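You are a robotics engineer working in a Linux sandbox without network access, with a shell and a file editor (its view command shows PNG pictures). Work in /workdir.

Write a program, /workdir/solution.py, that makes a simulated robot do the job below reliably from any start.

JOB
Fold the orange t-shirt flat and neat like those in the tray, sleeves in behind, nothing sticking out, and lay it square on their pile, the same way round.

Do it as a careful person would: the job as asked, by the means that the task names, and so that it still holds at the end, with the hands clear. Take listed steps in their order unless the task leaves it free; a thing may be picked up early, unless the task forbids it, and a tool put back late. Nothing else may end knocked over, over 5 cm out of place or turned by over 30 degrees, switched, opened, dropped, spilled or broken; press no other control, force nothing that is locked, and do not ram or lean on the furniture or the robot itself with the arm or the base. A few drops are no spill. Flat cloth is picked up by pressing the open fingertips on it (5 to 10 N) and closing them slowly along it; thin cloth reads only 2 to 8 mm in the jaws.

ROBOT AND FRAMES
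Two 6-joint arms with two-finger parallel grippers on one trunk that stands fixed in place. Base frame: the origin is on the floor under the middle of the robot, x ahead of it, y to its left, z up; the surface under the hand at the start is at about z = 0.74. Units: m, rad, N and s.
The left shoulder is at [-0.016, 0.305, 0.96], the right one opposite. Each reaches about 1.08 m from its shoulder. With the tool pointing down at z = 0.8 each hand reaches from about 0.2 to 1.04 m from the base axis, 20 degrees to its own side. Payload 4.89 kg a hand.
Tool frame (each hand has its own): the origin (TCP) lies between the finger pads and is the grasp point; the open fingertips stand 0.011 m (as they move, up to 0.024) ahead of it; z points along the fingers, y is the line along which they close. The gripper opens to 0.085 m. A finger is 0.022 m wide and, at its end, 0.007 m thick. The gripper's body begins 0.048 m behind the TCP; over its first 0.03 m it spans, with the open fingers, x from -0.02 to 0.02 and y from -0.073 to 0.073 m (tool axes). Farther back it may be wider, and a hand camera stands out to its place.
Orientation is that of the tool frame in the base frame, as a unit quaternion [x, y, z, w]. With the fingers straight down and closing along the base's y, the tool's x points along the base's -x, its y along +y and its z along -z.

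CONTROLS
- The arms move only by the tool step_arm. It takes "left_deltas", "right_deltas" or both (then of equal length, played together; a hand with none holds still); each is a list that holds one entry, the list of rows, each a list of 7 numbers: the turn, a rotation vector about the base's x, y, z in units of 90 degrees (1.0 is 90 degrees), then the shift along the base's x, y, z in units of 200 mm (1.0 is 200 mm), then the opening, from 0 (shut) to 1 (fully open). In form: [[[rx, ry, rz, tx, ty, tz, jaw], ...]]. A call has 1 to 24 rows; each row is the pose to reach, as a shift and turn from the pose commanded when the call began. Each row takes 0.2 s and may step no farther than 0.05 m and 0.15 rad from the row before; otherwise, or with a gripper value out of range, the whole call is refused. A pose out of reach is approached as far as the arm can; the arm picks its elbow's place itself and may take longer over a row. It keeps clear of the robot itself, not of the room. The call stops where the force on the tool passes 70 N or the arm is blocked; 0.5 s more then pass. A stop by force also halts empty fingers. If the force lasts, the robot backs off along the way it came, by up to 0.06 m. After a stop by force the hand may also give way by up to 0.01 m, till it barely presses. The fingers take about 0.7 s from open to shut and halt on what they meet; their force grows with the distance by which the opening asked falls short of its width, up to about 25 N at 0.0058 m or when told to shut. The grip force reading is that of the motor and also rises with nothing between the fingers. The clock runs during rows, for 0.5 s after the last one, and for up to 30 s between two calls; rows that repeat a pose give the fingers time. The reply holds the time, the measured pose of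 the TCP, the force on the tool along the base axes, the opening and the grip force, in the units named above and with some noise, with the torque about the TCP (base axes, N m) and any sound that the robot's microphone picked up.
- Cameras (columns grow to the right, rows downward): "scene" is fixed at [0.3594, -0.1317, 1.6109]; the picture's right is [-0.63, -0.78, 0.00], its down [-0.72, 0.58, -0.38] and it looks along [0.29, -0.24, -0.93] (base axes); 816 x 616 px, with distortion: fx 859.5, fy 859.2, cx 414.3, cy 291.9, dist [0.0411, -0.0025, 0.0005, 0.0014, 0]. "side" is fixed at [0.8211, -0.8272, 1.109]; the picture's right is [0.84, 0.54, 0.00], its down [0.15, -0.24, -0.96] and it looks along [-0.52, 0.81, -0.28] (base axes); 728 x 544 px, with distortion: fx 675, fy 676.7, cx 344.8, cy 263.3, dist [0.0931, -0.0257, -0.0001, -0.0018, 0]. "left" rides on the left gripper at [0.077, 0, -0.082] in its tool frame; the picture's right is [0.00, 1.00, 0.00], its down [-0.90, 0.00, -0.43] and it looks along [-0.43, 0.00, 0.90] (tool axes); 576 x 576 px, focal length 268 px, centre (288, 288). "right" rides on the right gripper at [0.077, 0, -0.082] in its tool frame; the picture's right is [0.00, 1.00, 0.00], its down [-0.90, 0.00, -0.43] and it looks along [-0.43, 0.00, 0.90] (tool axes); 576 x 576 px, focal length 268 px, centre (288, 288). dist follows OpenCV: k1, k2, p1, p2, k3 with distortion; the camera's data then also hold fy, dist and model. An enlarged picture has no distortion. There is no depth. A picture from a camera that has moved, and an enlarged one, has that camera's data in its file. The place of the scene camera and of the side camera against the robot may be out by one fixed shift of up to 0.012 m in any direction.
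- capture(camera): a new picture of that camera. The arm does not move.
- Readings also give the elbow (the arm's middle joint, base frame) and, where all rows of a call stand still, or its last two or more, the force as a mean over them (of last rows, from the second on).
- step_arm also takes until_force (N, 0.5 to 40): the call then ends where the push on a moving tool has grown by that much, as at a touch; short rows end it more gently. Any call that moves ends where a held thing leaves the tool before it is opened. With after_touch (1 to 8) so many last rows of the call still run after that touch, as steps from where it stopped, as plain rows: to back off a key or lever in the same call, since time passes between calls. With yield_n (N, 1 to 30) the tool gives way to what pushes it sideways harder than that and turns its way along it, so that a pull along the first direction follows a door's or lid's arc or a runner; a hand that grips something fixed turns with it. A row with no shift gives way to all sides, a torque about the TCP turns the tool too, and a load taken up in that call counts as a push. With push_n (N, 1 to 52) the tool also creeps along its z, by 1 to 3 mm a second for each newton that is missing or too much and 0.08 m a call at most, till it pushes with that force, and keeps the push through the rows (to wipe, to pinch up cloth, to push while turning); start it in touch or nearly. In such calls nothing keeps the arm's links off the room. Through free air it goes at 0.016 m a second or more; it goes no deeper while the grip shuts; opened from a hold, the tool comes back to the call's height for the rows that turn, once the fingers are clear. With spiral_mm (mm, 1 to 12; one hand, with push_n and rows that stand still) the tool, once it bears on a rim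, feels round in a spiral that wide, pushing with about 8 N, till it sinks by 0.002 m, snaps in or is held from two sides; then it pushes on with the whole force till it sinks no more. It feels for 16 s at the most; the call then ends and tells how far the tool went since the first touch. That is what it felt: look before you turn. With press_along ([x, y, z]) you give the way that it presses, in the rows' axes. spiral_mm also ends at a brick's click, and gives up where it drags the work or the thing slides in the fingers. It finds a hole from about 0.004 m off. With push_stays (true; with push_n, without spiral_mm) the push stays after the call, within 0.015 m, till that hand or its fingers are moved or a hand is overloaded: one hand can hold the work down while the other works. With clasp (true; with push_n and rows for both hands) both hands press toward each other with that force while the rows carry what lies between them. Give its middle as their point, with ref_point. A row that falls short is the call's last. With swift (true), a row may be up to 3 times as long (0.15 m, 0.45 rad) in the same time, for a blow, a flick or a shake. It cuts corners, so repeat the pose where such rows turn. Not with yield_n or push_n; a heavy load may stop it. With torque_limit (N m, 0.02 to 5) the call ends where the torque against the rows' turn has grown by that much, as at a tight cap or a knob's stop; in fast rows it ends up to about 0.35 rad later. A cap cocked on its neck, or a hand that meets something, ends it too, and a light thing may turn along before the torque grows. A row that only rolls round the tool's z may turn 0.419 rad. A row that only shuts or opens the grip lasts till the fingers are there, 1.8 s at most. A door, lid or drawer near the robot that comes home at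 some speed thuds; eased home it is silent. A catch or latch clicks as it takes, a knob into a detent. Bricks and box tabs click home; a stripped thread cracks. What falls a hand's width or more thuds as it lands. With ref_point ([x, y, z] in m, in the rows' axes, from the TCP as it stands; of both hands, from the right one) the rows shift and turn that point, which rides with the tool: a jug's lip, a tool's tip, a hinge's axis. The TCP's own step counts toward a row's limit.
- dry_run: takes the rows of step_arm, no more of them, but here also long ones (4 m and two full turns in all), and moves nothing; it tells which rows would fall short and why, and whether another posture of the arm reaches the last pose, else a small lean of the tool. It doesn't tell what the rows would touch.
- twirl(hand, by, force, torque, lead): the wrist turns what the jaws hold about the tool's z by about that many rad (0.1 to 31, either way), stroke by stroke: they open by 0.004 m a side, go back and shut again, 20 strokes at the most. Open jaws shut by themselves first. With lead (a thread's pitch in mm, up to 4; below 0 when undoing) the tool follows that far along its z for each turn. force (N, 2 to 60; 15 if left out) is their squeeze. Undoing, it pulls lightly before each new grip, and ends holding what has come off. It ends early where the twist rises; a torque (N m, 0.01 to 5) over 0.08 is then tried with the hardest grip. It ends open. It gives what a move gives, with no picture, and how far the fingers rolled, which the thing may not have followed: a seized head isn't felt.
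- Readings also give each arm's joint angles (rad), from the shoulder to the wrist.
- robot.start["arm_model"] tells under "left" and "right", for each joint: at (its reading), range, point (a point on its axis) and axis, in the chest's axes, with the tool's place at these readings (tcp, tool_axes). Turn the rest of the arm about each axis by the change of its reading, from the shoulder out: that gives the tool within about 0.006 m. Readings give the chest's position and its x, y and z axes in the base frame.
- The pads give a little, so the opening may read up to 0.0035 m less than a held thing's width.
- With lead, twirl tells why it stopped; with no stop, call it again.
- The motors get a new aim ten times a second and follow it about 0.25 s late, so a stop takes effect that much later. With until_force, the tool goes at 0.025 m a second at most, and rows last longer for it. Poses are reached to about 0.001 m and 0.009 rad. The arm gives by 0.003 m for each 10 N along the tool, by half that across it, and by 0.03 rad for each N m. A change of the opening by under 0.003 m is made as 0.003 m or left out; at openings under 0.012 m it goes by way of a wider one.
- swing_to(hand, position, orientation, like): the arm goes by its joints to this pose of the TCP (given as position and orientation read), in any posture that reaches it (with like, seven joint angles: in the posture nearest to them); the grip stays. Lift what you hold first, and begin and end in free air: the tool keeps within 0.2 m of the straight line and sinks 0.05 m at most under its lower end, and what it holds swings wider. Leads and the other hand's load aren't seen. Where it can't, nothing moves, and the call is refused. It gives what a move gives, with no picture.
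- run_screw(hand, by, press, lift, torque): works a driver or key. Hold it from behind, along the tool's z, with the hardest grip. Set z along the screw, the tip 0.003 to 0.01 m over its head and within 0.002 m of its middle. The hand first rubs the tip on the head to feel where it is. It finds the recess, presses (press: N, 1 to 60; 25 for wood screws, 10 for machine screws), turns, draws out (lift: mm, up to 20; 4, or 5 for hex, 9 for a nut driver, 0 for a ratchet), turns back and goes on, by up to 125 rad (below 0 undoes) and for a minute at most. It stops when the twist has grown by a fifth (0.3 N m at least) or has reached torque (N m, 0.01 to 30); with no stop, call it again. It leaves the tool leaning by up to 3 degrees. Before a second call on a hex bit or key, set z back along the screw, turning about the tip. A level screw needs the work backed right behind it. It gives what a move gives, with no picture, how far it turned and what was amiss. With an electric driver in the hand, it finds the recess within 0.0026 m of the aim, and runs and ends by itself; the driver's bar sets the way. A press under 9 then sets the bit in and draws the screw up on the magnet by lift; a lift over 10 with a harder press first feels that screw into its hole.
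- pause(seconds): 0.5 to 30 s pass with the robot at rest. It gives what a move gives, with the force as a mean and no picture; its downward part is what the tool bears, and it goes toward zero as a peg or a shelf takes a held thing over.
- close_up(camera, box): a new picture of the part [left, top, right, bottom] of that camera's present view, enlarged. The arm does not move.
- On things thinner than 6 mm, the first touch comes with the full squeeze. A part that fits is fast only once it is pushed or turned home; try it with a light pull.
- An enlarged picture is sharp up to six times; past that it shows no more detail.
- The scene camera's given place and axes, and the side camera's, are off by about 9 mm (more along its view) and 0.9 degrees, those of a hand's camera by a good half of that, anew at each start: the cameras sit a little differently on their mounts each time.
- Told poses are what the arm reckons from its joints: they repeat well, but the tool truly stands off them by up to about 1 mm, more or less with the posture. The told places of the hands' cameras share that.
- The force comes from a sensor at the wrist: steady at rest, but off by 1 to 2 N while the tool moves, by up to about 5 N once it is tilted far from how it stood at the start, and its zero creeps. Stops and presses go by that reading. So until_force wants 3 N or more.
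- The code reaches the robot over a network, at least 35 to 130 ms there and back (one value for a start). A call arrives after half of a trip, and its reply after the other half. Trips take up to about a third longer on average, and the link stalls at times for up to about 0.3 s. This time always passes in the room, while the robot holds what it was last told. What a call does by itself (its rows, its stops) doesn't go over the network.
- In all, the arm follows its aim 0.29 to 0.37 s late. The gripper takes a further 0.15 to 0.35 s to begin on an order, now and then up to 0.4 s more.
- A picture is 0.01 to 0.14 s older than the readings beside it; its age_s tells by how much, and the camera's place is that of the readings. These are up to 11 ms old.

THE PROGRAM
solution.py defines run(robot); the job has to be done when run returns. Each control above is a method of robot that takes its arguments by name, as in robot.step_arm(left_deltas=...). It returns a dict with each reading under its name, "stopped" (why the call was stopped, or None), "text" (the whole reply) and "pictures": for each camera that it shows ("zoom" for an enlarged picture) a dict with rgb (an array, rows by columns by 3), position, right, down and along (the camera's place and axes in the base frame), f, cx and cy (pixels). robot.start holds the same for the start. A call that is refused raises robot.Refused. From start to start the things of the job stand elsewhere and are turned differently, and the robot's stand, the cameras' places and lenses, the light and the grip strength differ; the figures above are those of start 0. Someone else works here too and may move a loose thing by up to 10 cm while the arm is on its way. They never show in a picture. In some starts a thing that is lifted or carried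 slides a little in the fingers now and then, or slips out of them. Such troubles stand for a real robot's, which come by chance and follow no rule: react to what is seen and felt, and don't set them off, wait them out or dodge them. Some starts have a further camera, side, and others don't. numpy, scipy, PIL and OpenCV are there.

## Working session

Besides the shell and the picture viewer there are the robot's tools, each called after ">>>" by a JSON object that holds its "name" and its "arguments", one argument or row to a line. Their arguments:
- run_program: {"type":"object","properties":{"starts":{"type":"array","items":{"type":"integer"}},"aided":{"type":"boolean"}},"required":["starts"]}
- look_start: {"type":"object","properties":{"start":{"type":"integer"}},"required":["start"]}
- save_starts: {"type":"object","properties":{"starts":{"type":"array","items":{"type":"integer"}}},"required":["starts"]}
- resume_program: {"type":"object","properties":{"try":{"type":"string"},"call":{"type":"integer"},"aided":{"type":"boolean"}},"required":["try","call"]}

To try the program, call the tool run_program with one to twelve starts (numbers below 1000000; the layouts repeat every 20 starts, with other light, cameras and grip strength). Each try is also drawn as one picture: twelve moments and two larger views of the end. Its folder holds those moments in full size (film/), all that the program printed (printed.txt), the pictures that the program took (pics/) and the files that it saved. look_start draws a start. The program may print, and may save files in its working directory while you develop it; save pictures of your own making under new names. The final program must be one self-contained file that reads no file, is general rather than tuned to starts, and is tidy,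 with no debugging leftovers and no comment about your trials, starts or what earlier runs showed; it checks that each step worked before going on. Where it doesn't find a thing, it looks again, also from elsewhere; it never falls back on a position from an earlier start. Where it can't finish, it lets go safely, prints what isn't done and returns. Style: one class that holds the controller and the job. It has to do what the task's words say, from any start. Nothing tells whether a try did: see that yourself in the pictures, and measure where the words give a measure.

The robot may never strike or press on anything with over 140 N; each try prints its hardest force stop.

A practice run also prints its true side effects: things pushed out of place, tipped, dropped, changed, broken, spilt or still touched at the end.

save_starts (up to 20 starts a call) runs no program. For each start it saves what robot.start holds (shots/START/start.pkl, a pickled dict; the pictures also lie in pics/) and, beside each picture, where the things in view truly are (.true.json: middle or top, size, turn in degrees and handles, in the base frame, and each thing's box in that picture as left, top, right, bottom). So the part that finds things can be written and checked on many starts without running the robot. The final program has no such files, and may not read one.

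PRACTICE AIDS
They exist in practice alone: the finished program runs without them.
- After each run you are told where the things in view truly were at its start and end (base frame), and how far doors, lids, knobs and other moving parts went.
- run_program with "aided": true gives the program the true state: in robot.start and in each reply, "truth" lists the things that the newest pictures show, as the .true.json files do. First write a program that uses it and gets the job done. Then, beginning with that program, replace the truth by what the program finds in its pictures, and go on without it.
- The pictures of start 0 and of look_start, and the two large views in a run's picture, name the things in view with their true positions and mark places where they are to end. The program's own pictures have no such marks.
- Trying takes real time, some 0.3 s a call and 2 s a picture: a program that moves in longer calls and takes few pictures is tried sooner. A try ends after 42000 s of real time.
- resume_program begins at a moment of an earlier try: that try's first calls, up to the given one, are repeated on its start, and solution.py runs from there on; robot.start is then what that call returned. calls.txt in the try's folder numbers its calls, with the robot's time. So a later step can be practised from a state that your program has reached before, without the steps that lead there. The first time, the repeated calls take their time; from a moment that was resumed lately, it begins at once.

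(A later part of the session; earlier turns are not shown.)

```bash
cd /workdir; ls; wc -l src/*; cat dev/mk.sh; cat src/a_head.py
```

```text
dev
pics
runs
shots
solution.py
src
src_009
src_021
start0
view
  184 src/a_head.py
  257 src/b_motion.py
  284 src/c_vision.py
  212 src/d_spread.py
  225 src/e_fold.py
  140 src/x_base.py
   27 src/x_exp.py
   90 src/z_dev.py
 1419 total
cd /workdir/src && cat a_head.py b_motion.py c_vision.py d_spread.py e_fold.py z_dev.py > ../solution.py
"""Spread a crumpled t-shirt, fold it, and lay it on the pile in the tray.

The right hand's camera does the looking.  Its pictures are warped onto a map of the table, where
the shirt is matched with its flat pattern.  The shirt is hung from two corners and laid out again
until it lies flat and face up, then hung by its waist and laid down in half, hem underneath.  The
tray is slid within reach of both arms, the shirt is hung by one side and lowered onto the pile so
that both sleeves turn in behind, and the tray is slid back.
"""
import itertools

import cv2
import numpy as np
from scipy.optimize import least_squares
from scipy.spatial.transform import Rotation

HANDS = ("left", "right")
INWARD = {"left": -1.0, "right": 1.0}
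DOWN = Rotation.from_quat([0, 1, 0, 0])
QUARTER = np.pi / 2

# The arms (m).
UPPER_ARM, FOREARM, STRETCHED = 0.425, 0.392, 0.80
SIDE_STEP, WRIST, HAND = 0.134, 0.100, 0.266     # sideways offset, wrist link, wrist to fingertip
FINGERTIP = 0.024                                # shut fingertips ahead of the TCP
TOO_NEAR, TOO_FAR = 0.31, 1.075                  # a fingertip's distance from its arm's base
TWIST = 2.85                                     # how far a hand may turn against its arm (rad)
TRANSIT = 0.16                                   # fingertips this high pass over all that is on the table

# The map: rows run from far to near, columns from left to right.
CELL, FAR, LEFT, MAP_SIZE = 0.002, 1.35, 0.40, (850, 630)
BINS = 24                                        # directions that an edge is sorted into

# Half of the flat shirt, as (along from the hem, across from the middle).
HEM_AND_SIDE = [(0, 0), (0, 0.168), (0.27, 0.177)]
SLEEVE = [(0.27, 0.177), (0.255, 0.212), (0.335, 0.272), (0.42, 0.15)]
YOKE = [(0.42, 0.15), (0.462, 0.07), (0.475, 0.056), (0.464, 0.025), (0.464, 0)]
SEAMS = [[(0.016, 0), (0.016, 0.155)], [(0.285, 0.17), (0.325, 0.148), (0.37, 0.143), (0.41, 0.148)], [(0.449, 0), (0.452, 0.04)]]
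PRINT = [(0.34, 0.025), (0.315, 0), (0.365, 0), (0.282, 0.01), (0.282, 0.03), (0.282, 0.05)]
BEYOND = [(-0.03, 0), (-0.03, 0.2), (0.17, 0.21), (0.2, 0.29), (0.33, 0.32), (0.45, 0.29), (0.5, 0.17), (0.505, 0)]
BODY = [(0, 0.05), (0, 0.168), (0.09, 0.17), (0.18, 0.174), (0.26, 0.2), (0.34, 0.21), (0.42, 0.16), (0.475, 0.056)]
GRIPS = {"hem": (0.018, 0.15), "waist": (0.232, 0.148), "cuff": (0.39, 0.2), "shoulder": (0.416, 0.128)}
EMBLEM = 0.34                                    # how far along the middle of the printed emblem is
SIDE_FOLD = 0.105                                # how far across the sides are turned under

# Pairs of corners that the shirt may be hung by: whether they are on the same side, and how poorly that spreads it.
HOLDS = [("hem", "hem", -1, 0.0), ("hem", "cuff", 1, 0.3), ("shoulder", "shoulder", -1, 0.4), ("hem", "shoulder", 1, 0.5),
         ("cuff", "cuff", -1, 0.5)]


def heading(angle):
    return np.stack([np.cos(angle), np.sin(angle)], -1)


def bearing(vector):
    return np.arctan2(vector[..., 1], vector[..., 0])


def wrap(angle, period=2 * np.pi):
    return (angle + period / 2) % period - period / 2


def length_of(vector):
    return np.linalg.norm(vector, axis=-1)


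def lack(amount, wanted):
    return np.maximum(0.0, wanted - amount)


def grid(*axes):
    return np.stack(np.meshgrid(*axes, indexing="ij"), -1).reshape(-1, len(axes))


def joined(xy, third):
    """Points with a height, or frames: points with an angle."""
    xy = np.asarray(xy, float)
    return np.concatenate([xy, np.broadcast_to(third, xy.shape[:-1])[..., None]], -1)


def placed(frame, points):
    """Points given as (along, across) in a frame (x, y, angle), as points on the table."""
    points = np.asarray(points, float)
    return frame[..., :2] + points[..., :1] * heading(frame[..., 2]) + points[..., 1:] * heading(frame[..., 2] + QUARTER)


def within(frame, points):
    """The reverse of placed."""
    offset = np.asarray(points) - frame[..., :2]
    return np.stack([np.sum(offset * heading(frame[..., 2] + turn), -1) for turn in (0, QUARTER)], -1)


def shifted(frame, along=0.0, across=0.0, turn=0.0):
    return joined(placed(frame, (along, across)), frame[..., 2] + turn)


def between(right, left):
    """The frame midway between two points that points from the first to the second."""
    right, left = np.asarray(right), np.asarray(left)
    return joined((right + left) / 2, QUARTER + wrap(bearing(left - right) - QUARTER))


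def abreast(frame, hold, h, lean=0.0, **rest):
    """A station with both hands on a frame that points from the right one to the left one, leaning to its left."""
    return {hand: dict(rest, xy=placed(frame, (-INWARD[hand] * hold["half"], 0)), h=h, yaw=frame[..., 2] + hold["twist"][hand],
                       lean=placed(frame * (0, 0, 1), (-INWARD[hand] * hold["splay"], lean))) for hand in HANDS}


def mirrored(half):
    return np.array(list(half) + [(u, -v) for u, v in reversed(half)])


def rectangle(size):
    return np.array([(1, 1), (1, -1), (-1, -1), (-1, 1)]) * size / 2


def probes(line, sides=(1, -1), step=0.016):
    """Rows of (along, across, outward angle), evenly spaced on a line of the pattern."""
    rows = [(*point, bearing(np.subtract(b, a)) + QUARTER) for a, b in zip(line, line[1:])
            for point in np.linspace(a, b, 2 * max(1, round(length_of(np.subtract(b, a)) / step)) + 1)[1::2]]
    return np.vstack([np.multiply(rows, (1, side, side)) for side in sides])


def cells(points):
    """Map coordinates (column, row) of points on the table."""
    return (np.array([LEFT, FAR]) - np.asarray(points)[..., ::-1]) / CELL


def points_of(mask):
    return np.column_stack([FAR - rows * CELL, LEFT - columns * CELL])


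def drawn(polygon):
    mask = np.zeros(MAP_SIZE[::-1], np.uint8)
    return cv2.fillPoly(mask, [np.round(cells(polygon) * 8).astype(np.int32)], 1, shift=3) > 0


def disc(centre, radius):
    return drawn(centre + radius * heading(np.arange(0, 2 * np.pi, 0.2)))


def sampled(layer, points):
    index = np.clip(np.round(cells(points)).astype(int), 0, np.array(MAP_SIZE) - 1)
    return layer[index[..., 1], index[..., 0]]


def morphed(mask, operation, radius):
    size = 2 * max(1, round(radius / CELL)) + 1
    return cv2.morphologyEx(mask.astype(np.uint8), operation, cv2.getStructuringElement(cv2.MORPH_ELLIPSE, (size, size))) > 0


def rim_of(mask):
    return mask & ~morphed(mask, cv2.MORPH_ERODE, CELL)


def patches(mask):
    """The outlines of a mask's patches, the largest first."""
    outlines = cv2.findContours(mask.astype(np.uint8), cv2.RETR_EXTERNAL, cv2.CHAIN_APPROX_SIMPLE)[0]
    return sorted(outlines, key=cv2.contourArea, reverse=True)


def filled(outlines):
    return cv2.drawContours(np.zeros(MAP_SIZE[::-1], np.uint8), outlines, -1, 1, cv2.FILLED) > 0


def largest(mask):
    """The largest patch of a mask, with its holes filled."""
    return filled(patches(mask)[:1])


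def hulls(outlines):
    return filled([cv2.convexHull(outline) for outline in outlines])


def depth_in(mask):
    """Each cell's distance from the rim of a mask, negative outside."""
    inside, outside = (cv2.distanceTransform(m.astype(np.uint8), cv2.DIST_L2, 5) for m in (mask, ~mask))
    return np.clip((inside - outside) * CELL, -1, 1)


def area(mask):
    return np.count_nonzero(mask) * CELL ** 2
```

```bash
cd /workdir; cat src/b_motion.py
```

```text
class ShirtFolder:
    """The controller and the job.

    A spot is a hand's pose: fingertips at xy and h over the table, turned by yaw, the wrist leaning
    along lean, opened to jaw.  A station gives a spot, or changes to it, for one hand or both.
    A step that goes wrong raises RuntimeError; the job then goes on from a new look.
    """

    def __init__(self, robot):
        self.robot = robot
        self.reading = start = robot.start
        self.table = 0.74
        self.shoulder = {hand: np.add(start["chest position"], start["arm_model"][hand]["point"][0]) for hand in HANDS}
        self.sent = {hand: self.measured(hand) for hand in HANDS}
        self.at = {hand: dict(xy=position[:2], h=position[2] - FINGERTIP - self.table, jaw=1.0, lean=np.zeros(2),
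                              yaw=(turn * DOWN.inv()).as_euler("zyx")[0])
                   for hand, (position, turn) in self.sent.items()}
        self.middle = (self.at["left"]["xy"] + self.at["right"]["xy"]) / 2 + (0.15, -0.1)
        self.mount = np.zeros(6)             # correction of the right camera's turn and place
        self.tint = None                     # the table's colour
        self.edge = self.room = None         # maps of the distance from the table's edge and from other things
        self.tray = self.tray_size = None    # the tray's frame and size
        self.tray_home = None                # where the tray belongs, while it is slid in
        self.pile = self.pile_size = None    # the pile's frame within the tray's, and its size
        self.pile_top = 0.04
        self.history = []                    # how the shirt has been held so far
        self.ends = []                       # where the hands last laid it down

    # ------------------------------------------------------------------ a model of the arms

    def reach(self, hand, xy, h):
        """The arm's bearing, and the outward tilt that the hand needs (below 0: has to spare)."""
        away = np.asarray(xy) - self.shoulder[hand][:2]
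        distance = np.maximum(length_of(away), SIDE_STEP + 0.01)
        out, up = np.sqrt(distance ** 2 - SIDE_STEP ** 2), self.table + h - self.shoulder[hand][2]
        span, hand_span = np.hypot(out, up), np.hypot(WRIST, HAND)
        cosine = (span ** 2 + hand_span ** 2 - STRETCHED ** 2) / (2 * span * hand_span)
        tilt = np.arctan2(out, -up) - np.arccos(np.clip(cosine, -1, 1)) - np.arctan2(WRIST, HAND)
        return bearing(away) - INWARD[hand] * np.arcsin(SIDE_STEP / distance), tilt

    def spare(self, hand, xy, h):
        """How far a place lies inside an arm's reach."""
        distance = length_of(np.asarray(xy) - self.shoulder[hand][:2])
        return np.minimum(TOO_FAR - np.hypot(distance, self.table + h - self.shoulder[hand][2]), distance - TOO_NEAR)

    def tool_axes(self, hand, spot):
        """The tool's x and z at a spot, leaning no more and no less than the arm's reach allows."""
        pan, tilt = self.reach(hand, spot["xy"], spot["h"])
        outward = np.sum(spot["lean"] * heading(pan), -1)
        least = np.minimum(0.0, (TOO_NEAR - length_of(spot["xy"] - self.shoulder[hand][:2])) / HAND)
        allowed = np.minimum(np.maximum(outward, least), -tilt - 0.2 * length_of(spot["lean"]))
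        lean = spot["lean"] + heading(pan) * (allowed - outward)[..., None]
        angle, side = length_of(lean), heading(bearing(lean))
        back = -heading(np.clip(spot["yaw"], pan - TWIST, pan + TWIST))
        part = np.sum(back * side, -1)
        return (joined(back + side * (part * (np.cos(angle) - 1))[..., None], -part * np.sin(angle)),
                joined(-side * np.sin(angle)[..., None], -np.cos(angle)))

    def tool_pose(self, hand, spot):
        x, z = self.tool_axes(hand, spot)
        return joined(spot["xy"], self.table + spot["h"]) - FINGERTIP * z, Rotation.from_matrix(np.column_stack([x, np.cross(z, x), z]))

    def balls(self, hand, spot):
        """The arm at a spot as a chain of balls that ends with the camera: their middles and radii."""
        x, z = self.tool_axes(hand, spot)
        tip, shoulder = joined(spot["xy"], self.table + spot["h"]), self.shoulder[hand]
        wrist = tip - HAND * z
        pan = self.reach(hand, wrist[..., :2], 0.0)[0]
        out, side = joined(heading(pan), 0.0), joined(heading(pan + QUARTER), 0.0)
        link, offset = np.cross(side, z), INWARD[hand] * SIDE_STEP * side
        knee = wrist + WRIST * link / length_of(link)[..., None]
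        arm = knee - offset - shoulder
        span = np.minimum(length_of(arm), UPPER_ARM + FOREARM)
        rise = np.arctan2(arm[..., 2], np.sum(arm * out, -1)) + np.arccos(
            np.clip((span ** 2 + UPPER_ARM ** 2 - FOREARM ** 2) / (2 * span * UPPER_ARM), -1, 1))
        elbow = shoulder + UPPER_ARM * joined(np.cos(rise)[..., None] * heading(pan), np.sin(rise))
        links = [(shoulder + offset, elbow + offset, 0.065, 7), (elbow, knee - offset, 0.055, 7), (knee - offset / 2, knee, 0.05, 2),
                 (wrist, tip - 0.07 * z, 0.055, 5), (tip - 0.02 * z, tip, 0.025, 1), (tip - 0.114 * z + 0.08 * x, tip, 0.035, 1)]
        return (np.concatenate([np.linspace(a, b, count) for a, b, _, count in links]),
                np.concatenate([[radius] * count for _, _, radius, count in links]))

    def tray_gap(self, points, tray):
        beyond = abs(within(tray, points)) - self.tray_size / 2
        return length_of(np.maximum(beyond, 0)) + np.minimum(beyond.max(-1), 0)

    def rehearse(self, stations, tray):
        """The least room (m) that stations leave the arms, and by how much to turn each hand for that.

        A hand may work either way round.  The spots may hold arrays, to try many plans at once.
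        """
        ways = []
        for hand in stations[0]:
            shape = max((np.shape(station[hand]["xy"]) for station in stations), key=len)
            path = {key: np.array([np.broadcast_to(station[hand][key], size) for station in stations])
                    for key, size in (("xy", shape), ("lean", shape), ("h", shape[:-1]), ("yaw", shape[:-1]))}
            twist = path["yaw"] - self.reach(hand, path["xy"], 0.0)[0]
            mean = (twist.max(0) + twist.min(0)) / 2
            ways.append([])
            for turn in (wrap(mean) - mean, wrap(mean + np.pi) - mean):
                turned = dict(path, yaw=path["yaw"] + turn)
                middles, radii = self.balls(hand, turned)
                xy, height = middles[..., :2], middles[..., 2] - self.table
                things = np.hypot(np.maximum(sampled(self.room, xy), 0), np.maximum(height - 0.09, 0))
                if tray is not None:
                    things = np.minimum(things, np.hypot(np.maximum(self.tray_gap(xy, tray), 0), np.maximum(height - 0.03, 0)))
                tilt = np.arccos(-self.tool_axes(hand, turned)[1][..., 2])
                room = [(things.T - radii).T.min(0), height[-1] - radii[-1], self.spare(hand, path["xy"], path["h"]),
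                        0.1 * (TWIST + 0.1 - abs(twist + turn)), 0.1 * (0.62 + 10 * np.maximum(path["h"], 0) - tilt)]
                ways[-1].append((np.min(room, axis=(0, 1)), turn, middles.astype(np.float32)))
        rooms, turns = [], []
        for way in itertools.product(*ways):
            room = np.min([one[0] for one in way], axis=0)
            if len(way) == 2:
                gaps = length_of(way[0][2][:, None] - way[1][2]).T - radii - radii[:, None]
                room = np.minimum(room, gaps.min((-3, -2, -1)) + 0.01)
            rooms.append(np.minimum(room, 0.035) - 0.002 * sum(abs(wrap(one[1])) > 1 for one in way))
            turns.append([one[1] for one in way])
        best = np.argmax(rooms, axis=0)
        return np.max(rooms, axis=0), dict(zip(stations[0], np.choose(best, turns)))

    def prepared(self, stations, tray):
        """Stations with each hand the better way round."""
        room, turns = self.rehearse(stations, tray)
        if room < -0.015:
            raise RuntimeError("the arms have no room for the next move")
        return self.turned(stations, turns)

    @staticmethod
    def turned(stations, turns):
        return [{hand: dict(spot, yaw=spot["yaw"] + turns[hand]) for hand, spot in station.items()} for station in stations]

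    # ------------------------------------------------------------------ moving

    def measured(self, hand):
        return np.array(self.reading[hand + "_position"]), Rotation.from_quat(self.reading[hand + "_orientation"])

    def play(self, rows, **options):
        """Send rows of (position, turn, jaw) for one hand or both."""
        for first in range(0, len(next(iter(rows.values()))), 24):
            part = {hand: poses[first:first + 24] for hand, poses in rows.items()}
            deltas = {hand + "_deltas": [[[*((turn * self.sent[hand][1].inv()).as_rotvec() / QUARTER).tolist(),
                                           *((position - self.sent[hand][0]) / 0.2).tolist(), float(jaw)]
                                          for position, turn, jaw in poses]] for hand, poses in part.items()}
            try:
                self.reading = self.robot.step_arm(**deltas, **options)
            except self.robot.Refused as refusal:
                raise RuntimeError("a move was refused: %s" % refusal)
            for hand, poses in part.items():
                position, turn, self.at[hand]["jaw"] = poses[-1]
                miss = length_of(position - self.measured(hand)[0])
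                off_course = self.reading["stopped"] or "push_n" in options or miss > 0.008
                self.sent[hand] = self.measured(hand) if off_course else (position, turn)
                if off_course:
                    tip = self.sent[hand][0] + self.sent[hand][1].apply([0, 0, FINGERTIP])
                    self.at[hand].update(xy=tip[:2], h=tip[2] - self.table)
            if self.reading["stopped"]:
                break
        return self.reading["stopped"]

    def move(self, stations, **options):
        """Go through stations.  Their spots may also give a speed and a least number of rows."""
        rows = {hand: [] for hand in stations[0]}
        pose = {hand: self.sent[hand] for hand in rows}
        for station in stations:
            pace = next(iter(station.values()))
            step, twist = 0.2 * pace.get("speed", 0.5), 0.135
            if step > 0.049:
                options["swift"], twist = True, min(3.5 * step, 0.4)
            lines = {}
            for hand, changes in station.items():
                old = self.at[hand]
                self.at[hand] = new = {key: np.asarray(changes.get(key, old[key]), float) for key in old}
                spots = [{key: old[key] + s * (new[key] - old[key]) for key in old} for s in np.linspace(0, 1, 17)]
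                lines[hand] = [(*pose[hand], old["jaw"])] + [(*self.tool_pose(hand, s), s["jaw"]) for s in spots[1:]]
                pose[hand] = lines[hand][-1][:2]
            effort = np.max([[max(length_of(b[0] - a[0]) / step, (b[1] * a[1].inv()).magnitude() / twist, 1e-3)
                              for a, b in zip(line, line[1:])] for line in lines.values()], axis=0)
            effort = np.append(0, np.cumsum(effort))
            count = max(pace.get("rows", 1), int(np.ceil(effort[-1])))
            for s in np.interp(np.arange(1, count + 1) / count * effort[-1], effort, np.arange(17)):
                i = min(int(s), 15)
                for hand, line in lines.items():
                    (p, r, j), (q, t, k) = line[i:i + 2]
                    turn = Rotation.from_rotvec((t * r.inv()).as_rotvec() * (s - i)) * r
                    rows[hand].append((p + (s - i) * (q - p), turn, np.clip(j + (s - i) * (k - j), 0, 1)))
        stopped = self.play(rows, **options)
        if stopped and "until_force" not in options:
            raise RuntimeError("a move was stopped: " + stopped)
        return stopped

    def go(self, hand, *spots, **options):
        return self.move([{hand: spot} for spot in spots], **options)

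    def travel(self, hand, *spots):
        """Go on by way of a height that clears everything."""
        self.go(hand, *[dict(h=TRANSIT, speed=0.24)] * int(self.at[hand]["h"] < TRANSIT - 0.01), *spots)

    def park(self, hand="left"):
        """Take a hand out of the other one's way."""
        xy = self.shoulder[hand][:2] + ((0.42, 0.0) if hand == "left" else (0.38, -0.28))
        if length_of(self.at[hand]["xy"] - xy) > 0.01:
            self.travel(hand, dict(xy=xy, h=0.4, yaw=-0.3, jaw=1, lean=(0, 0), speed=0.6))

    def levelled(self, hand, spot):
        """A spot that leans, where the arm's reach calls for it, only in the way that keeps both fingertips level."""
        pan, tilt = self.reach(hand, spot["xy"], 0.0)
        share = np.cos(spot["yaw"] - pan)
        lean = -np.sign(share) * np.minimum(1.3, (tilt + 0.02) / np.maximum(abs(share) - 0.2, 0.05))
        return dict(spot, lean=np.where((tilt > -0.02)[..., None], heading(spot["yaw"]) * lean[..., None], spot["lean"]))

    def grip(self, hand, xy, closing):
        """The spot for a pinch that closes along an angle, or as nearly so as the arm's reach allows."""
        pan, tilt = self.reach(hand, xy, 0.0)
        twist = wrap(closing - QUARTER - pan, np.pi)
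        yaw = pan + (np.clip(twist, -0.35, 0.35) if tilt > -0.02 else twist)
        return self.levelled(hand, dict(xy=np.asarray(xy), h=0.0, yaw=yaw, jaw=0.45, lean=np.zeros(2)))

    def pinch(self, spots, view=None, least=0.001):
        """Press the open fingertips on the cloth, close them, and check that they hold at least so much of it."""
        for hand in sorted(spots, reverse=True):
            self.travel(hand, dict(spots[hand], h=TRANSIT, speed=0.5))
            if hand == "right" and view:
                self.confirm(view, spots[hand]["xy"])
        self.move([{hand: dict(h=0.11, speed=0.2) for hand in spots}])
        self.move([{hand: dict(h=spot["h"] + 0.003 + 0.011 * length_of(spot["lean"]), speed=0.1) for hand, spot in spots.items()}],
                  until_force=6)
        if max(self.at[hand]["h"] - spot["h"] for hand, spot in spots.items()) > 0.05:
            raise RuntimeError("something is in the way of the hands")
        jaws = [1, 1, 1, 1, 0.85, 0.7, 0.55, 0.4, 0.2, 0, 0]
        for _ in range(3):
            rows = {hand: [(self.sent[hand][0] + joined(0.0012 * (i % 2) * heading(spot["yaw"]), 0.0), self.sent[hand][1], spot["jaw"] * jaw)
                           for i, jaw in enumerate(jaws)] for hand, spot in spots.items()}
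            if not self.play(rows, push_n=8, press_along=[0, 0, -1]):
                break
            jaws = [0, 0]
        self.check_hold(spots, least)

    def check_hold(self, hands, least=0.001):
        for hand in hands:
            if self.reading[hand + "_width"] < least:
                raise RuntimeError("the %s hand holds too little cloth" % hand)

    def release(self, hands):
        """Open the hands where they are and lift them off the cloth."""
        self.move([{hand: dict(jaw=0.45, h=max(self.at[hand]["h"] + rise, least), rows=rows, speed=0.24) for hand in hands}
                   for rise, least, rows in ((0.004, 0, 3), (0.008, 0, 2), (0.02, TRANSIT, 1))])

    def feel_table(self, xy):
        self.travel("right", dict(xy=xy, h=TRANSIT, yaw=0, jaw=0, lean=(0, 0)), dict(h=0.1, speed=0.24))
        self.go("right", dict(h=0.02, speed=0.1), until_force=5)
        if self.reading["stopped"] or not self.go("right", dict(h=-0.03, speed=0.02), until_force=4):
            raise RuntimeError("the table was not felt")
        rise = float(self.at["right"]["h"])
        self.table += rise
        for hand in HANDS:
            self.at[hand]["h"] = self.at[hand]["h"] - rise
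```

```bash
cd /workdir; cat src/c_vision.py
```

```text
    # ------------------------------------------------------------------ seeing the table

    def photo(self, xy, height=0.55, yaw=0.0):
        """A picture from the right hand, with the point xy in the middle of what the fingers leave free."""
        spot, base = dict(xy=np.asarray(xy), h=height, yaw=yaw, jaw=1.0, lean=np.zeros(2)), self.shoulder["right"][:2]
        for _ in range(12):
            position, turn = self.tool_pose("right", spot)
            eye, ray = position + turn.apply([0.077, 0, -0.082]), turn.apply([-0.12, 0, 1])
            spot["xy"] = spot["xy"] + 0.35 * (xy - (eye + ray * (self.table - eye[2]) / ray[2])[:2])
        spot["xy"] = base + heading(bearing(spot["xy"] - base)) * np.clip(length_of(spot["xy"] - base), TOO_NEAR + 0.02, 0.95)
        self.travel("right", dict(spot, speed=0.6), dict(rows=1))
        return self.snap()

    def snap(self):
        return self.robot.capture(camera="right")["pictures"]["right"]

    @staticmethod
    def camera(picture, mount):
        axes = np.column_stack([picture["right"], picture["down"], picture["along"]])
        return picture["position"] + axes @ mount[3:], axes @ Rotation.from_rotvec(mount[:3]).as_matrix()

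    def flatten(self, picture, h=0.003):
        """A picture warped onto the map at height h: what is seen, brightness, and two colour ratios."""
        eye, axes = self.camera(picture, self.mount)
        lens = [[picture["f"], 0, picture["cx"] - 0.5], [0, picture["f"], picture["cy"] - 0.5], [0, 0, 1]]
        warp = lens @ axes.T @ [[0, -CELL, FAR - eye[0]], [-CELL, 0, LEFT - eye[1]], [0, 0, self.table + h - eye[2]]]
        free = np.zeros(picture["rgb"].shape[:2], np.float32)
        free[2:320, 2:-2] = 1
        free[320:470, 205:-205] = self.at["right"]["jaw"] > 0.9
        layers = np.dstack([cv2.GaussianBlur(picture["rgb"].astype(np.float32), (0, 0), 0.6), free])
        flat = cv2.warpPerspective(layers, warp, MAP_SIZE, flags=cv2.INTER_LINEAR | cv2.WARP_INVERSE_MAP)
        red, green, blue = np.moveaxis(np.log(flat[..., :3] + 4), -1, 0)
        seen, tint = flat[..., 3] > 0.99, np.zeros(2) if self.tint is None else self.tint
        return dict(seen=seen, light=green, warm=(red - green - tint[0]) * seen, yellow=(green - blue - tint[1]) * seen)

    def learn_tint(self, picture):
        """Take the commonest colour under the camera for the table's."""
        view = self.flatten(picture)
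        near = view["seen"] & disc(self.middle, 0.25)
        colours = np.column_stack([view["warm"][near], view["yellow"][near]])
        tint = np.median(colours, axis=0)
        for radius in (0.15, 0.08, 0.05):
            tint = np.median(colours[length_of(colours - tint) < radius], axis=0)
        self.tint = tint

    @staticmethod
    def orange(view):
        """Cloth, told strictly from the wood of the tray."""
        return view["warm"] + 0.5 * view["yellow"] > 0.62

    def wood(self, view):
        return morphed((view["warm"] > 0.1) & (view["yellow"] > 0.17) & ~self.orange(view), cv2.MORPH_OPEN, 0.006)

    def tray_mask(self, margin):
        return drawn(placed(self.tray, rectangle(self.tray_size + 2 * margin)))

    def survey(self):
        """Map the table's edge, the tray and the other things on the table; returns the cloth beside the tray."""
        bare, wood, cloth = (np.zeros(MAP_SIZE[::-1], bool) for _ in range(3))
        for shift in ((0, 0), (0, -0.35), (0.05, 0.3), (0.15, 0)):
            picture = self.photo(self.middle + shift)
            if self.tint is None:
                self.learn_tint(picture)
            view = self.flatten(picture)
            plain = view["seen"] & (abs(view["warm"]) < 0.055) & (abs(view["yellow"]) < 0.09)
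            bare |= morphed(morphed(plain, cv2.MORPH_CLOSE, 0.002), cv2.MORPH_OPEN, 0.008)
            wood |= self.wood(view)
            cloth |= self.orange(view)
        if self.edge is None:
            patch = points_of(largest(morphed(bare, cv2.MORPH_OPEN, 0.02)))
            if len(patch) * CELL ** 2 < 0.3:
                self.tint = None
                raise RuntimeError("the table was not found")
            self.edge = depth_in(drawn(cv2.boxPoints(cv2.minAreaRect(patch.astype(np.float32)))))
        top = self.edge > 0
        self.fit_tray(wood & top & ~bare)
        cloth = largest(cloth & top & ~self.tray_mask(0.008))
        things = morphed(top & ~bare & ~self.tray_mask(0.02) & ~morphed(cloth, cv2.MORPH_DILATE, 0.008), cv2.MORPH_OPEN, 0.025)
        self.room = -depth_in(hulls([patch for patch in patches(things) if cv2.contourArea(patch) * CELL ** 2 > 0.01])) - 0.01
        return cloth

    @staticmethod
    def box(mask, toward):
        """The box whose sides best follow a patch's outline: a frame at its middle, about along toward, and its two sizes."""
        outline = points_of(rim_of(mask))
        centre, size, angle = cv2.minAreaRect(outline.astype(np.float32))
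        quarters = int(np.round(wrap(toward - np.radians(angle)) / QUARTER))
        guess = [*centre, toward + wrap(np.radians(angle) - toward, QUARTER), *(size[::-1] if quarters % 2 else size)]
        fit = least_squares(lambda box: np.max(abs(within(box[:3], outline)) - box[3:] / 2, axis=1), guess, loss="soft_l1", f_scale=0.002)
        return fit.x[:3], fit.x[3:] + CELL

    def fit_tray(self, wood):
        mask = hulls(patches(morphed(wood, cv2.MORPH_CLOSE, 0.02))[:1])
        if area(mask) < 0.05:
            raise RuntimeError("the tray was not found")
        self.tray, self.tray_size = self.box(mask, 0.0 if self.tray is None else self.tray[2])

    def find_tray(self):
        """Look at the tray from straight above; returns the picture."""
        for _ in range(3):
            expected = self.tray[:2]
            picture = self.photo(expected + (0.03, 0), 0.42)
            self.fit_tray(self.wood(self.flatten(picture, 0.012)) & (self.edge > -0.01) & disc(expected, 0.34))
            if length_of(self.tray[:2] - expected) < 0.04:
                break
        return picture

    def pile_in(self, view):
        return largest(morphed(self.orange(view) & self.tray_mask(0.03), cv2.MORPH_OPEN, 0.004))

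    def calibrate(self):
        """Sight the pile's emblem from many poses, to find the camera's true mount and the pile's height."""
        centre, sightings = self.tray[:2], []
        pan = self.reach("right", centre, 0.0)[0]
        for height, yaw, shift in ((0.45, 0, (0, 0)), (0.45, 1.5, (0.1, 0.1)), (0.2, 2.6, (0, 0)), (0.2, 0.5, (0, 0)),
                                   (0.2, -1.5, (0, 0)), (0.4, -2.6, (0.08, 0)), (0.35, -1.2, (0.15, 0)), (0.35, 0.3, (0, 0.18)),
                                   (0.35, 0, (0.05, -0.15))):
            picture = self.photo(centre + shift, height, pan + yaw)
            view = self.flatten(picture, self.pile_top)
            emblem = largest(self.print_in(view, morphed(self.pile_in(view), cv2.MORPH_CLOSE, 0.02)))
            if area(emblem) > 0.002 and not np.any(morphed(emblem, cv2.MORPH_DILATE, 0.01) & ~view["seen"]):
                eye, axes = self.camera(picture, self.mount)
                ray = (joined(points_of(emblem).mean(0), self.table + self.pile_top) - eye) @ axes
                sightings.append((picture, ray[:2] / ray[2]))
        if len(sightings) < 6:
            raise RuntimeError("the pile was not seen well enough")

        def misses(guess):
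            cameras = [self.camera(picture, guess[:6]) for picture, _ in sightings]
            rays = np.array([(guess[6:] - eye) @ axes for eye, axes in cameras])
            errors = rays[:, :2] / rays[:, 2:] - [ray for _, ray in sightings]
            return np.append(errors / 0.0015, guess[:6] / np.repeat([0.008, 0.005], 3))

        fit = least_squares(misses, [*self.mount, *centre, self.table + self.pile_top], loss="soft_l1", x_scale=0.01)
        if np.percentile(abs(fit.fun[:-6]), 90) > 5:
            raise RuntimeError("the pile moved while it was sighted")
        self.mount, self.pile_top = fit.x[:6], fit.x[8] - self.table

    def find_pile(self):
        """Measure where the pile lies in the tray; returns its frame, at its middle and pointing to the collar."""
        view = self.flatten(self.find_tray(), self.pile_top)
        pile = self.pile_in(view)
        shirt = self.print_frame(view, morphed(pile, cv2.MORPH_CLOSE, 0.02)) if area(pile) > 0.03 else None
        if shirt is None:
            raise RuntimeError("the pile was not found")
        frame, self.pile_size = self.box(pile, shirt[2])
        self.pile = joined(within(self.tray, frame[:2]), (frame[2] + shirt[2]) / 2 - self.tray[2])
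        return shifted(self.tray, *self.pile)

    # ------------------------------------------------------------------ seeing the shirt

    def cloth_in(self, view):
        """The shirt's outline in a view."""
        usable = view["seen"] & (self.edge > 0) & ~self.tray_mask(0.008)
        return largest(morphed(usable & (view["warm"] > 0.27) & (view["yellow"] > 0.15), cv2.MORPH_CLOSE, 0.003))

    def look(self, cloth, height=0.55, h=0.003):
        """Look at the shirt, which is thought to cover a patch, and move on until all of it is in the picture."""
        for _ in range(3):
            if area(cloth) < 0.008:
                break
            points = points_of(cloth)
            view = self.flatten(self.photo((points.min(0) + points.max(0)) / 2, height), h)
            view["cloth"] = cloth = self.cloth_in(view)
            if not np.any(morphed(cloth, cv2.MORPH_DILATE, 0.006) & ~view["seen"]):
                break
            height += 0.03
        if area(cloth) < 0.008:
            raise RuntimeError("the shirt was not found on the table")
        return dict(view, points=points_of(cloth), h=h)

    def confirm(self, view, xy):
        """Check, from over a grip, that the shirt still lies as it did in a view."""
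        now = self.flatten(self.snap(), view["h"])
        cloth = self.cloth_in(now)
        gone = morphed(view["cloth"] & ~cloth & now["seen"] & disc(xy, 0.15), cv2.MORPH_OPEN, 0.012)
        if area(gone) > 0.25 * area(view["cloth"] & now["seen"] & disc(xy, 0.15)) or not np.any(cloth & disc(xy, 0.006)):
            raise RuntimeError("the shirt has moved")

    @staticmethod
    def print_in(view, cloth):
        """The white print on a patch of cloth."""
        return morphed(morphed(cloth, cv2.MORPH_ERODE, 0.005) & (view["warm"] < 0.3) & (view["yellow"] < 0.25), cv2.MORPH_OPEN, 0.002)

    def print_frame(self, view, cloth):
        """The shirt's frame as its print tells it, or None unless both emblem and lettering show in full."""
        emblem = largest(self.print_in(view, cloth))
        if area(emblem) < 0.003:
            return None
        centre = points_of(emblem).mean(0)
        ring = morphed(cloth, cv2.MORPH_ERODE, 0.005) & disc(centre, 0.1) & ~morphed(emblem, cv2.MORPH_DILATE, 0.006)
        ground = np.median(view["warm"][ring])
        letters = points_of(ring & (view["warm"] < 0.7 * ground))
        if len(letters) * CELL ** 2 < 0.0005:
            return None
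        angle = bearing(centre - np.median(letters, axis=0))
        for _ in range(2):
            local = within(joined(centre, angle), letters)
            local = local[abs(local[:, 0] + 0.058) < 0.022]
            if len(local) < 50 or np.ptp(local[:, 1]) < 0.1:
                return None
            angle -= np.arctan(np.polyfit(local[:, 1], local[:, 0], 1)[0])
        return shifted(joined(centre, angle), -EMBLEM)

    def evidence(self, view):
        """How well each place round the shirt suits each kind of probe, by the probe's direction, on a grid of double cells."""
        square = view["points"].mean(0) + grid(*[np.arange(-300, 300) * CELL] * 2).reshape(600, 600, 2)
        cloth, light = sampled(view["cloth"], square), sampled(view["light"], square)
        white = sampled(self.print_in(view, view["cloth"]), square)
        soft = cv2.GaussianBlur(cloth.astype(np.float32), (0, 0), 3)
        outward = np.arctan2(*np.gradient(-soft)[::-1])
        rim = rim_of(cloth) & (sampled(self.edge, square) > 0.006)
        inner = morphed(cloth, cv2.MORPH_ERODE, 0.008) & ~morphed(white, cv2.MORPH_DILATE, 0.008)

        def near(mask, sigma):
            distance = cv2.distanceTransform((~mask).astype(np.uint8), cv2.DIST_L2, 3)[::2, ::2]
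            return np.exp(-(np.minimum(distance, 50) * CELL / sigma) ** 2 / 2)

        angles, dips = np.arange(BINS) * 2 * np.pi / BINS, []
        for angle in angles[:BINS // 2]:
            across, along = within(np.array([0, 0, angle]), grid(*[np.arange(-12, 13)] * 2)).T.reshape(2, 25, 25)
            bands = [np.exp(-((across - shift) / 0.8) ** 2 / 2 - (along / 5) ** 2 / 2) for shift in (-2.5, 0, 2.5)]
            before, on, after = (cv2.filter2D(light, -1, band / band.sum()) for band in bands)
            dips.append(np.minimum(before, after) - on)
        least = np.maximum(3 * np.median(abs(np.array(dips)[:, inner])), 0.8 * np.max(dips, axis=0))
        return dict(rim=[near(rim & (abs(wrap(outward - angle)) < 0.3), 0.009) for angle in angles],
                    seam=[near(inner & (dip >= least), 0.007) for dip in dips] * 2,
                    white=[near(white, 0.008)] * BINS, cloth=[soft[::2, ::2]] * BINS, corner=square[0, 0])

    @staticmethod
    def match(evidence, kind, rows, frame, steps):
        """The summed evidence for probes of the pattern, for a frame shifted by up to so many grid steps each way."""
        middles = np.round((placed(frame, rows[:, :2]) - evidence["corner"]) / (2 * CELL)).astype(int)
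        turns = np.round((rows[:, 2] + frame[2]) * BINS / (2 * np.pi)).astype(int) % BINS
        return sum(evidence[kind][turn][i - steps:i + steps + 1, j - steps:j + steps + 1]
                   for (i, j), turn in zip(np.clip(middles, steps, 299 - steps), turns))

    @staticmethod
    def peak(scores):
        """The best of the scores that match gives, and the shift that it stands for."""
        return scores.max(), (np.array(np.unravel_index(scores.argmax(), scores.shape)) - len(scores) // 2) * 2 * CELL

    def fit_shirt(self, view):
        """Add to a view the frame (at the hem's middle, pointing to the collar) where the pattern fits best, and its score."""
        view["evidence"] = evidence = self.evidence(view)
        kinds = [("rim", probes(HEM_AND_SIDE), 1.0), ("rim", probes(SLEEVE), 0.5), ("rim", probes(YOKE), 1.3),
                 ("seam", np.vstack([probes(seam) for seam in SEAMS]), 0.9), ("white", joined(mirrored(PRINT), 0.0), 1.2),
                 ("cloth", probes(BEYOND, step=0.025), -1.5)]

        def fitted(frame, steps):
            score, shift = self.peak(sum(weight * self.match(evidence, kind, rows, frame, steps) for kind, rows, weight in kinds))
            return score, frame + joined(shift, 0.0)

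        fits = [fitted(shifted(joined(view["points"].mean(0), angle), -0.25), 40) for angle in np.radians(np.arange(0, 360, 3))]
        middle = shifted(max(fits, key=lambda fit: fit[0])[1], 0.25)
        fits = [fitted(shifted(middle + (0, 0, turn), -0.25), 3) for turn in np.radians(np.arange(-2, 2.1, 0.5))]
        view["score"], view["frame"] = max(fits, key=lambda fit: fit[0])

    def corners(self, view):
        """The shirt's corners that lie open to be pinched, by name and side: where, how to close, and how doubtful."""
        frame, found = view["frame"], {}
        local = within(frame, view["points"])
        for side in (1, -1):
            for name, line, closing in (("hem", [(0, 0.07), (0, 0.168), (0.1, 0.171)], np.radians(45)),
                                        ("shoulder", YOKE[:4], np.radians(118))):
                rows = probes(line, [side], 0.008)
                strayed = length_of(grid(*[np.arange(-7, 8) * 2 * CELL] * 2)).reshape(15, 15)
                score, shift = self.peak(self.match(view["evidence"], "rim", rows, frame, 7) / len(rows) - 5 * strayed)
                if score > 0.55 and (name == "hem" or view["score"] > 42):
                    found[name, side] = placed(frame, np.multiply(GRIPS[name], (1, side))) + shift, frame[2] + side * closing, 1 - score
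            sleeve = local[(side * local[:, 1] > 0.15) & (local[:, 0] > 0.2)]
            if len(sleeve):
                xy, way, blunt = self.tip(view["points"], placed(frame, sleeve[np.argmax(sleeve @ heading(side * 0.9))]))
                if blunt < 0.4 and length_of(within(frame, xy) - (0.36, side * 0.23)) < 0.1:
                    found["cuff", side] = xy, way + QUARTER, max(0.0, blunt - 0.25)
        return found

    @staticmethod
    def tip(points, end):
        """Where to pinch the tip of cloth that ends at a point, the way that it points, and how blunt it is."""
        near = points[length_of(points - end) < 0.05]
        way = bearing(end - near.mean(0))
        return end - 0.025 * heading(way), way, len(near) * CELL ** 2 / (np.pi * 0.05 ** 2)
```

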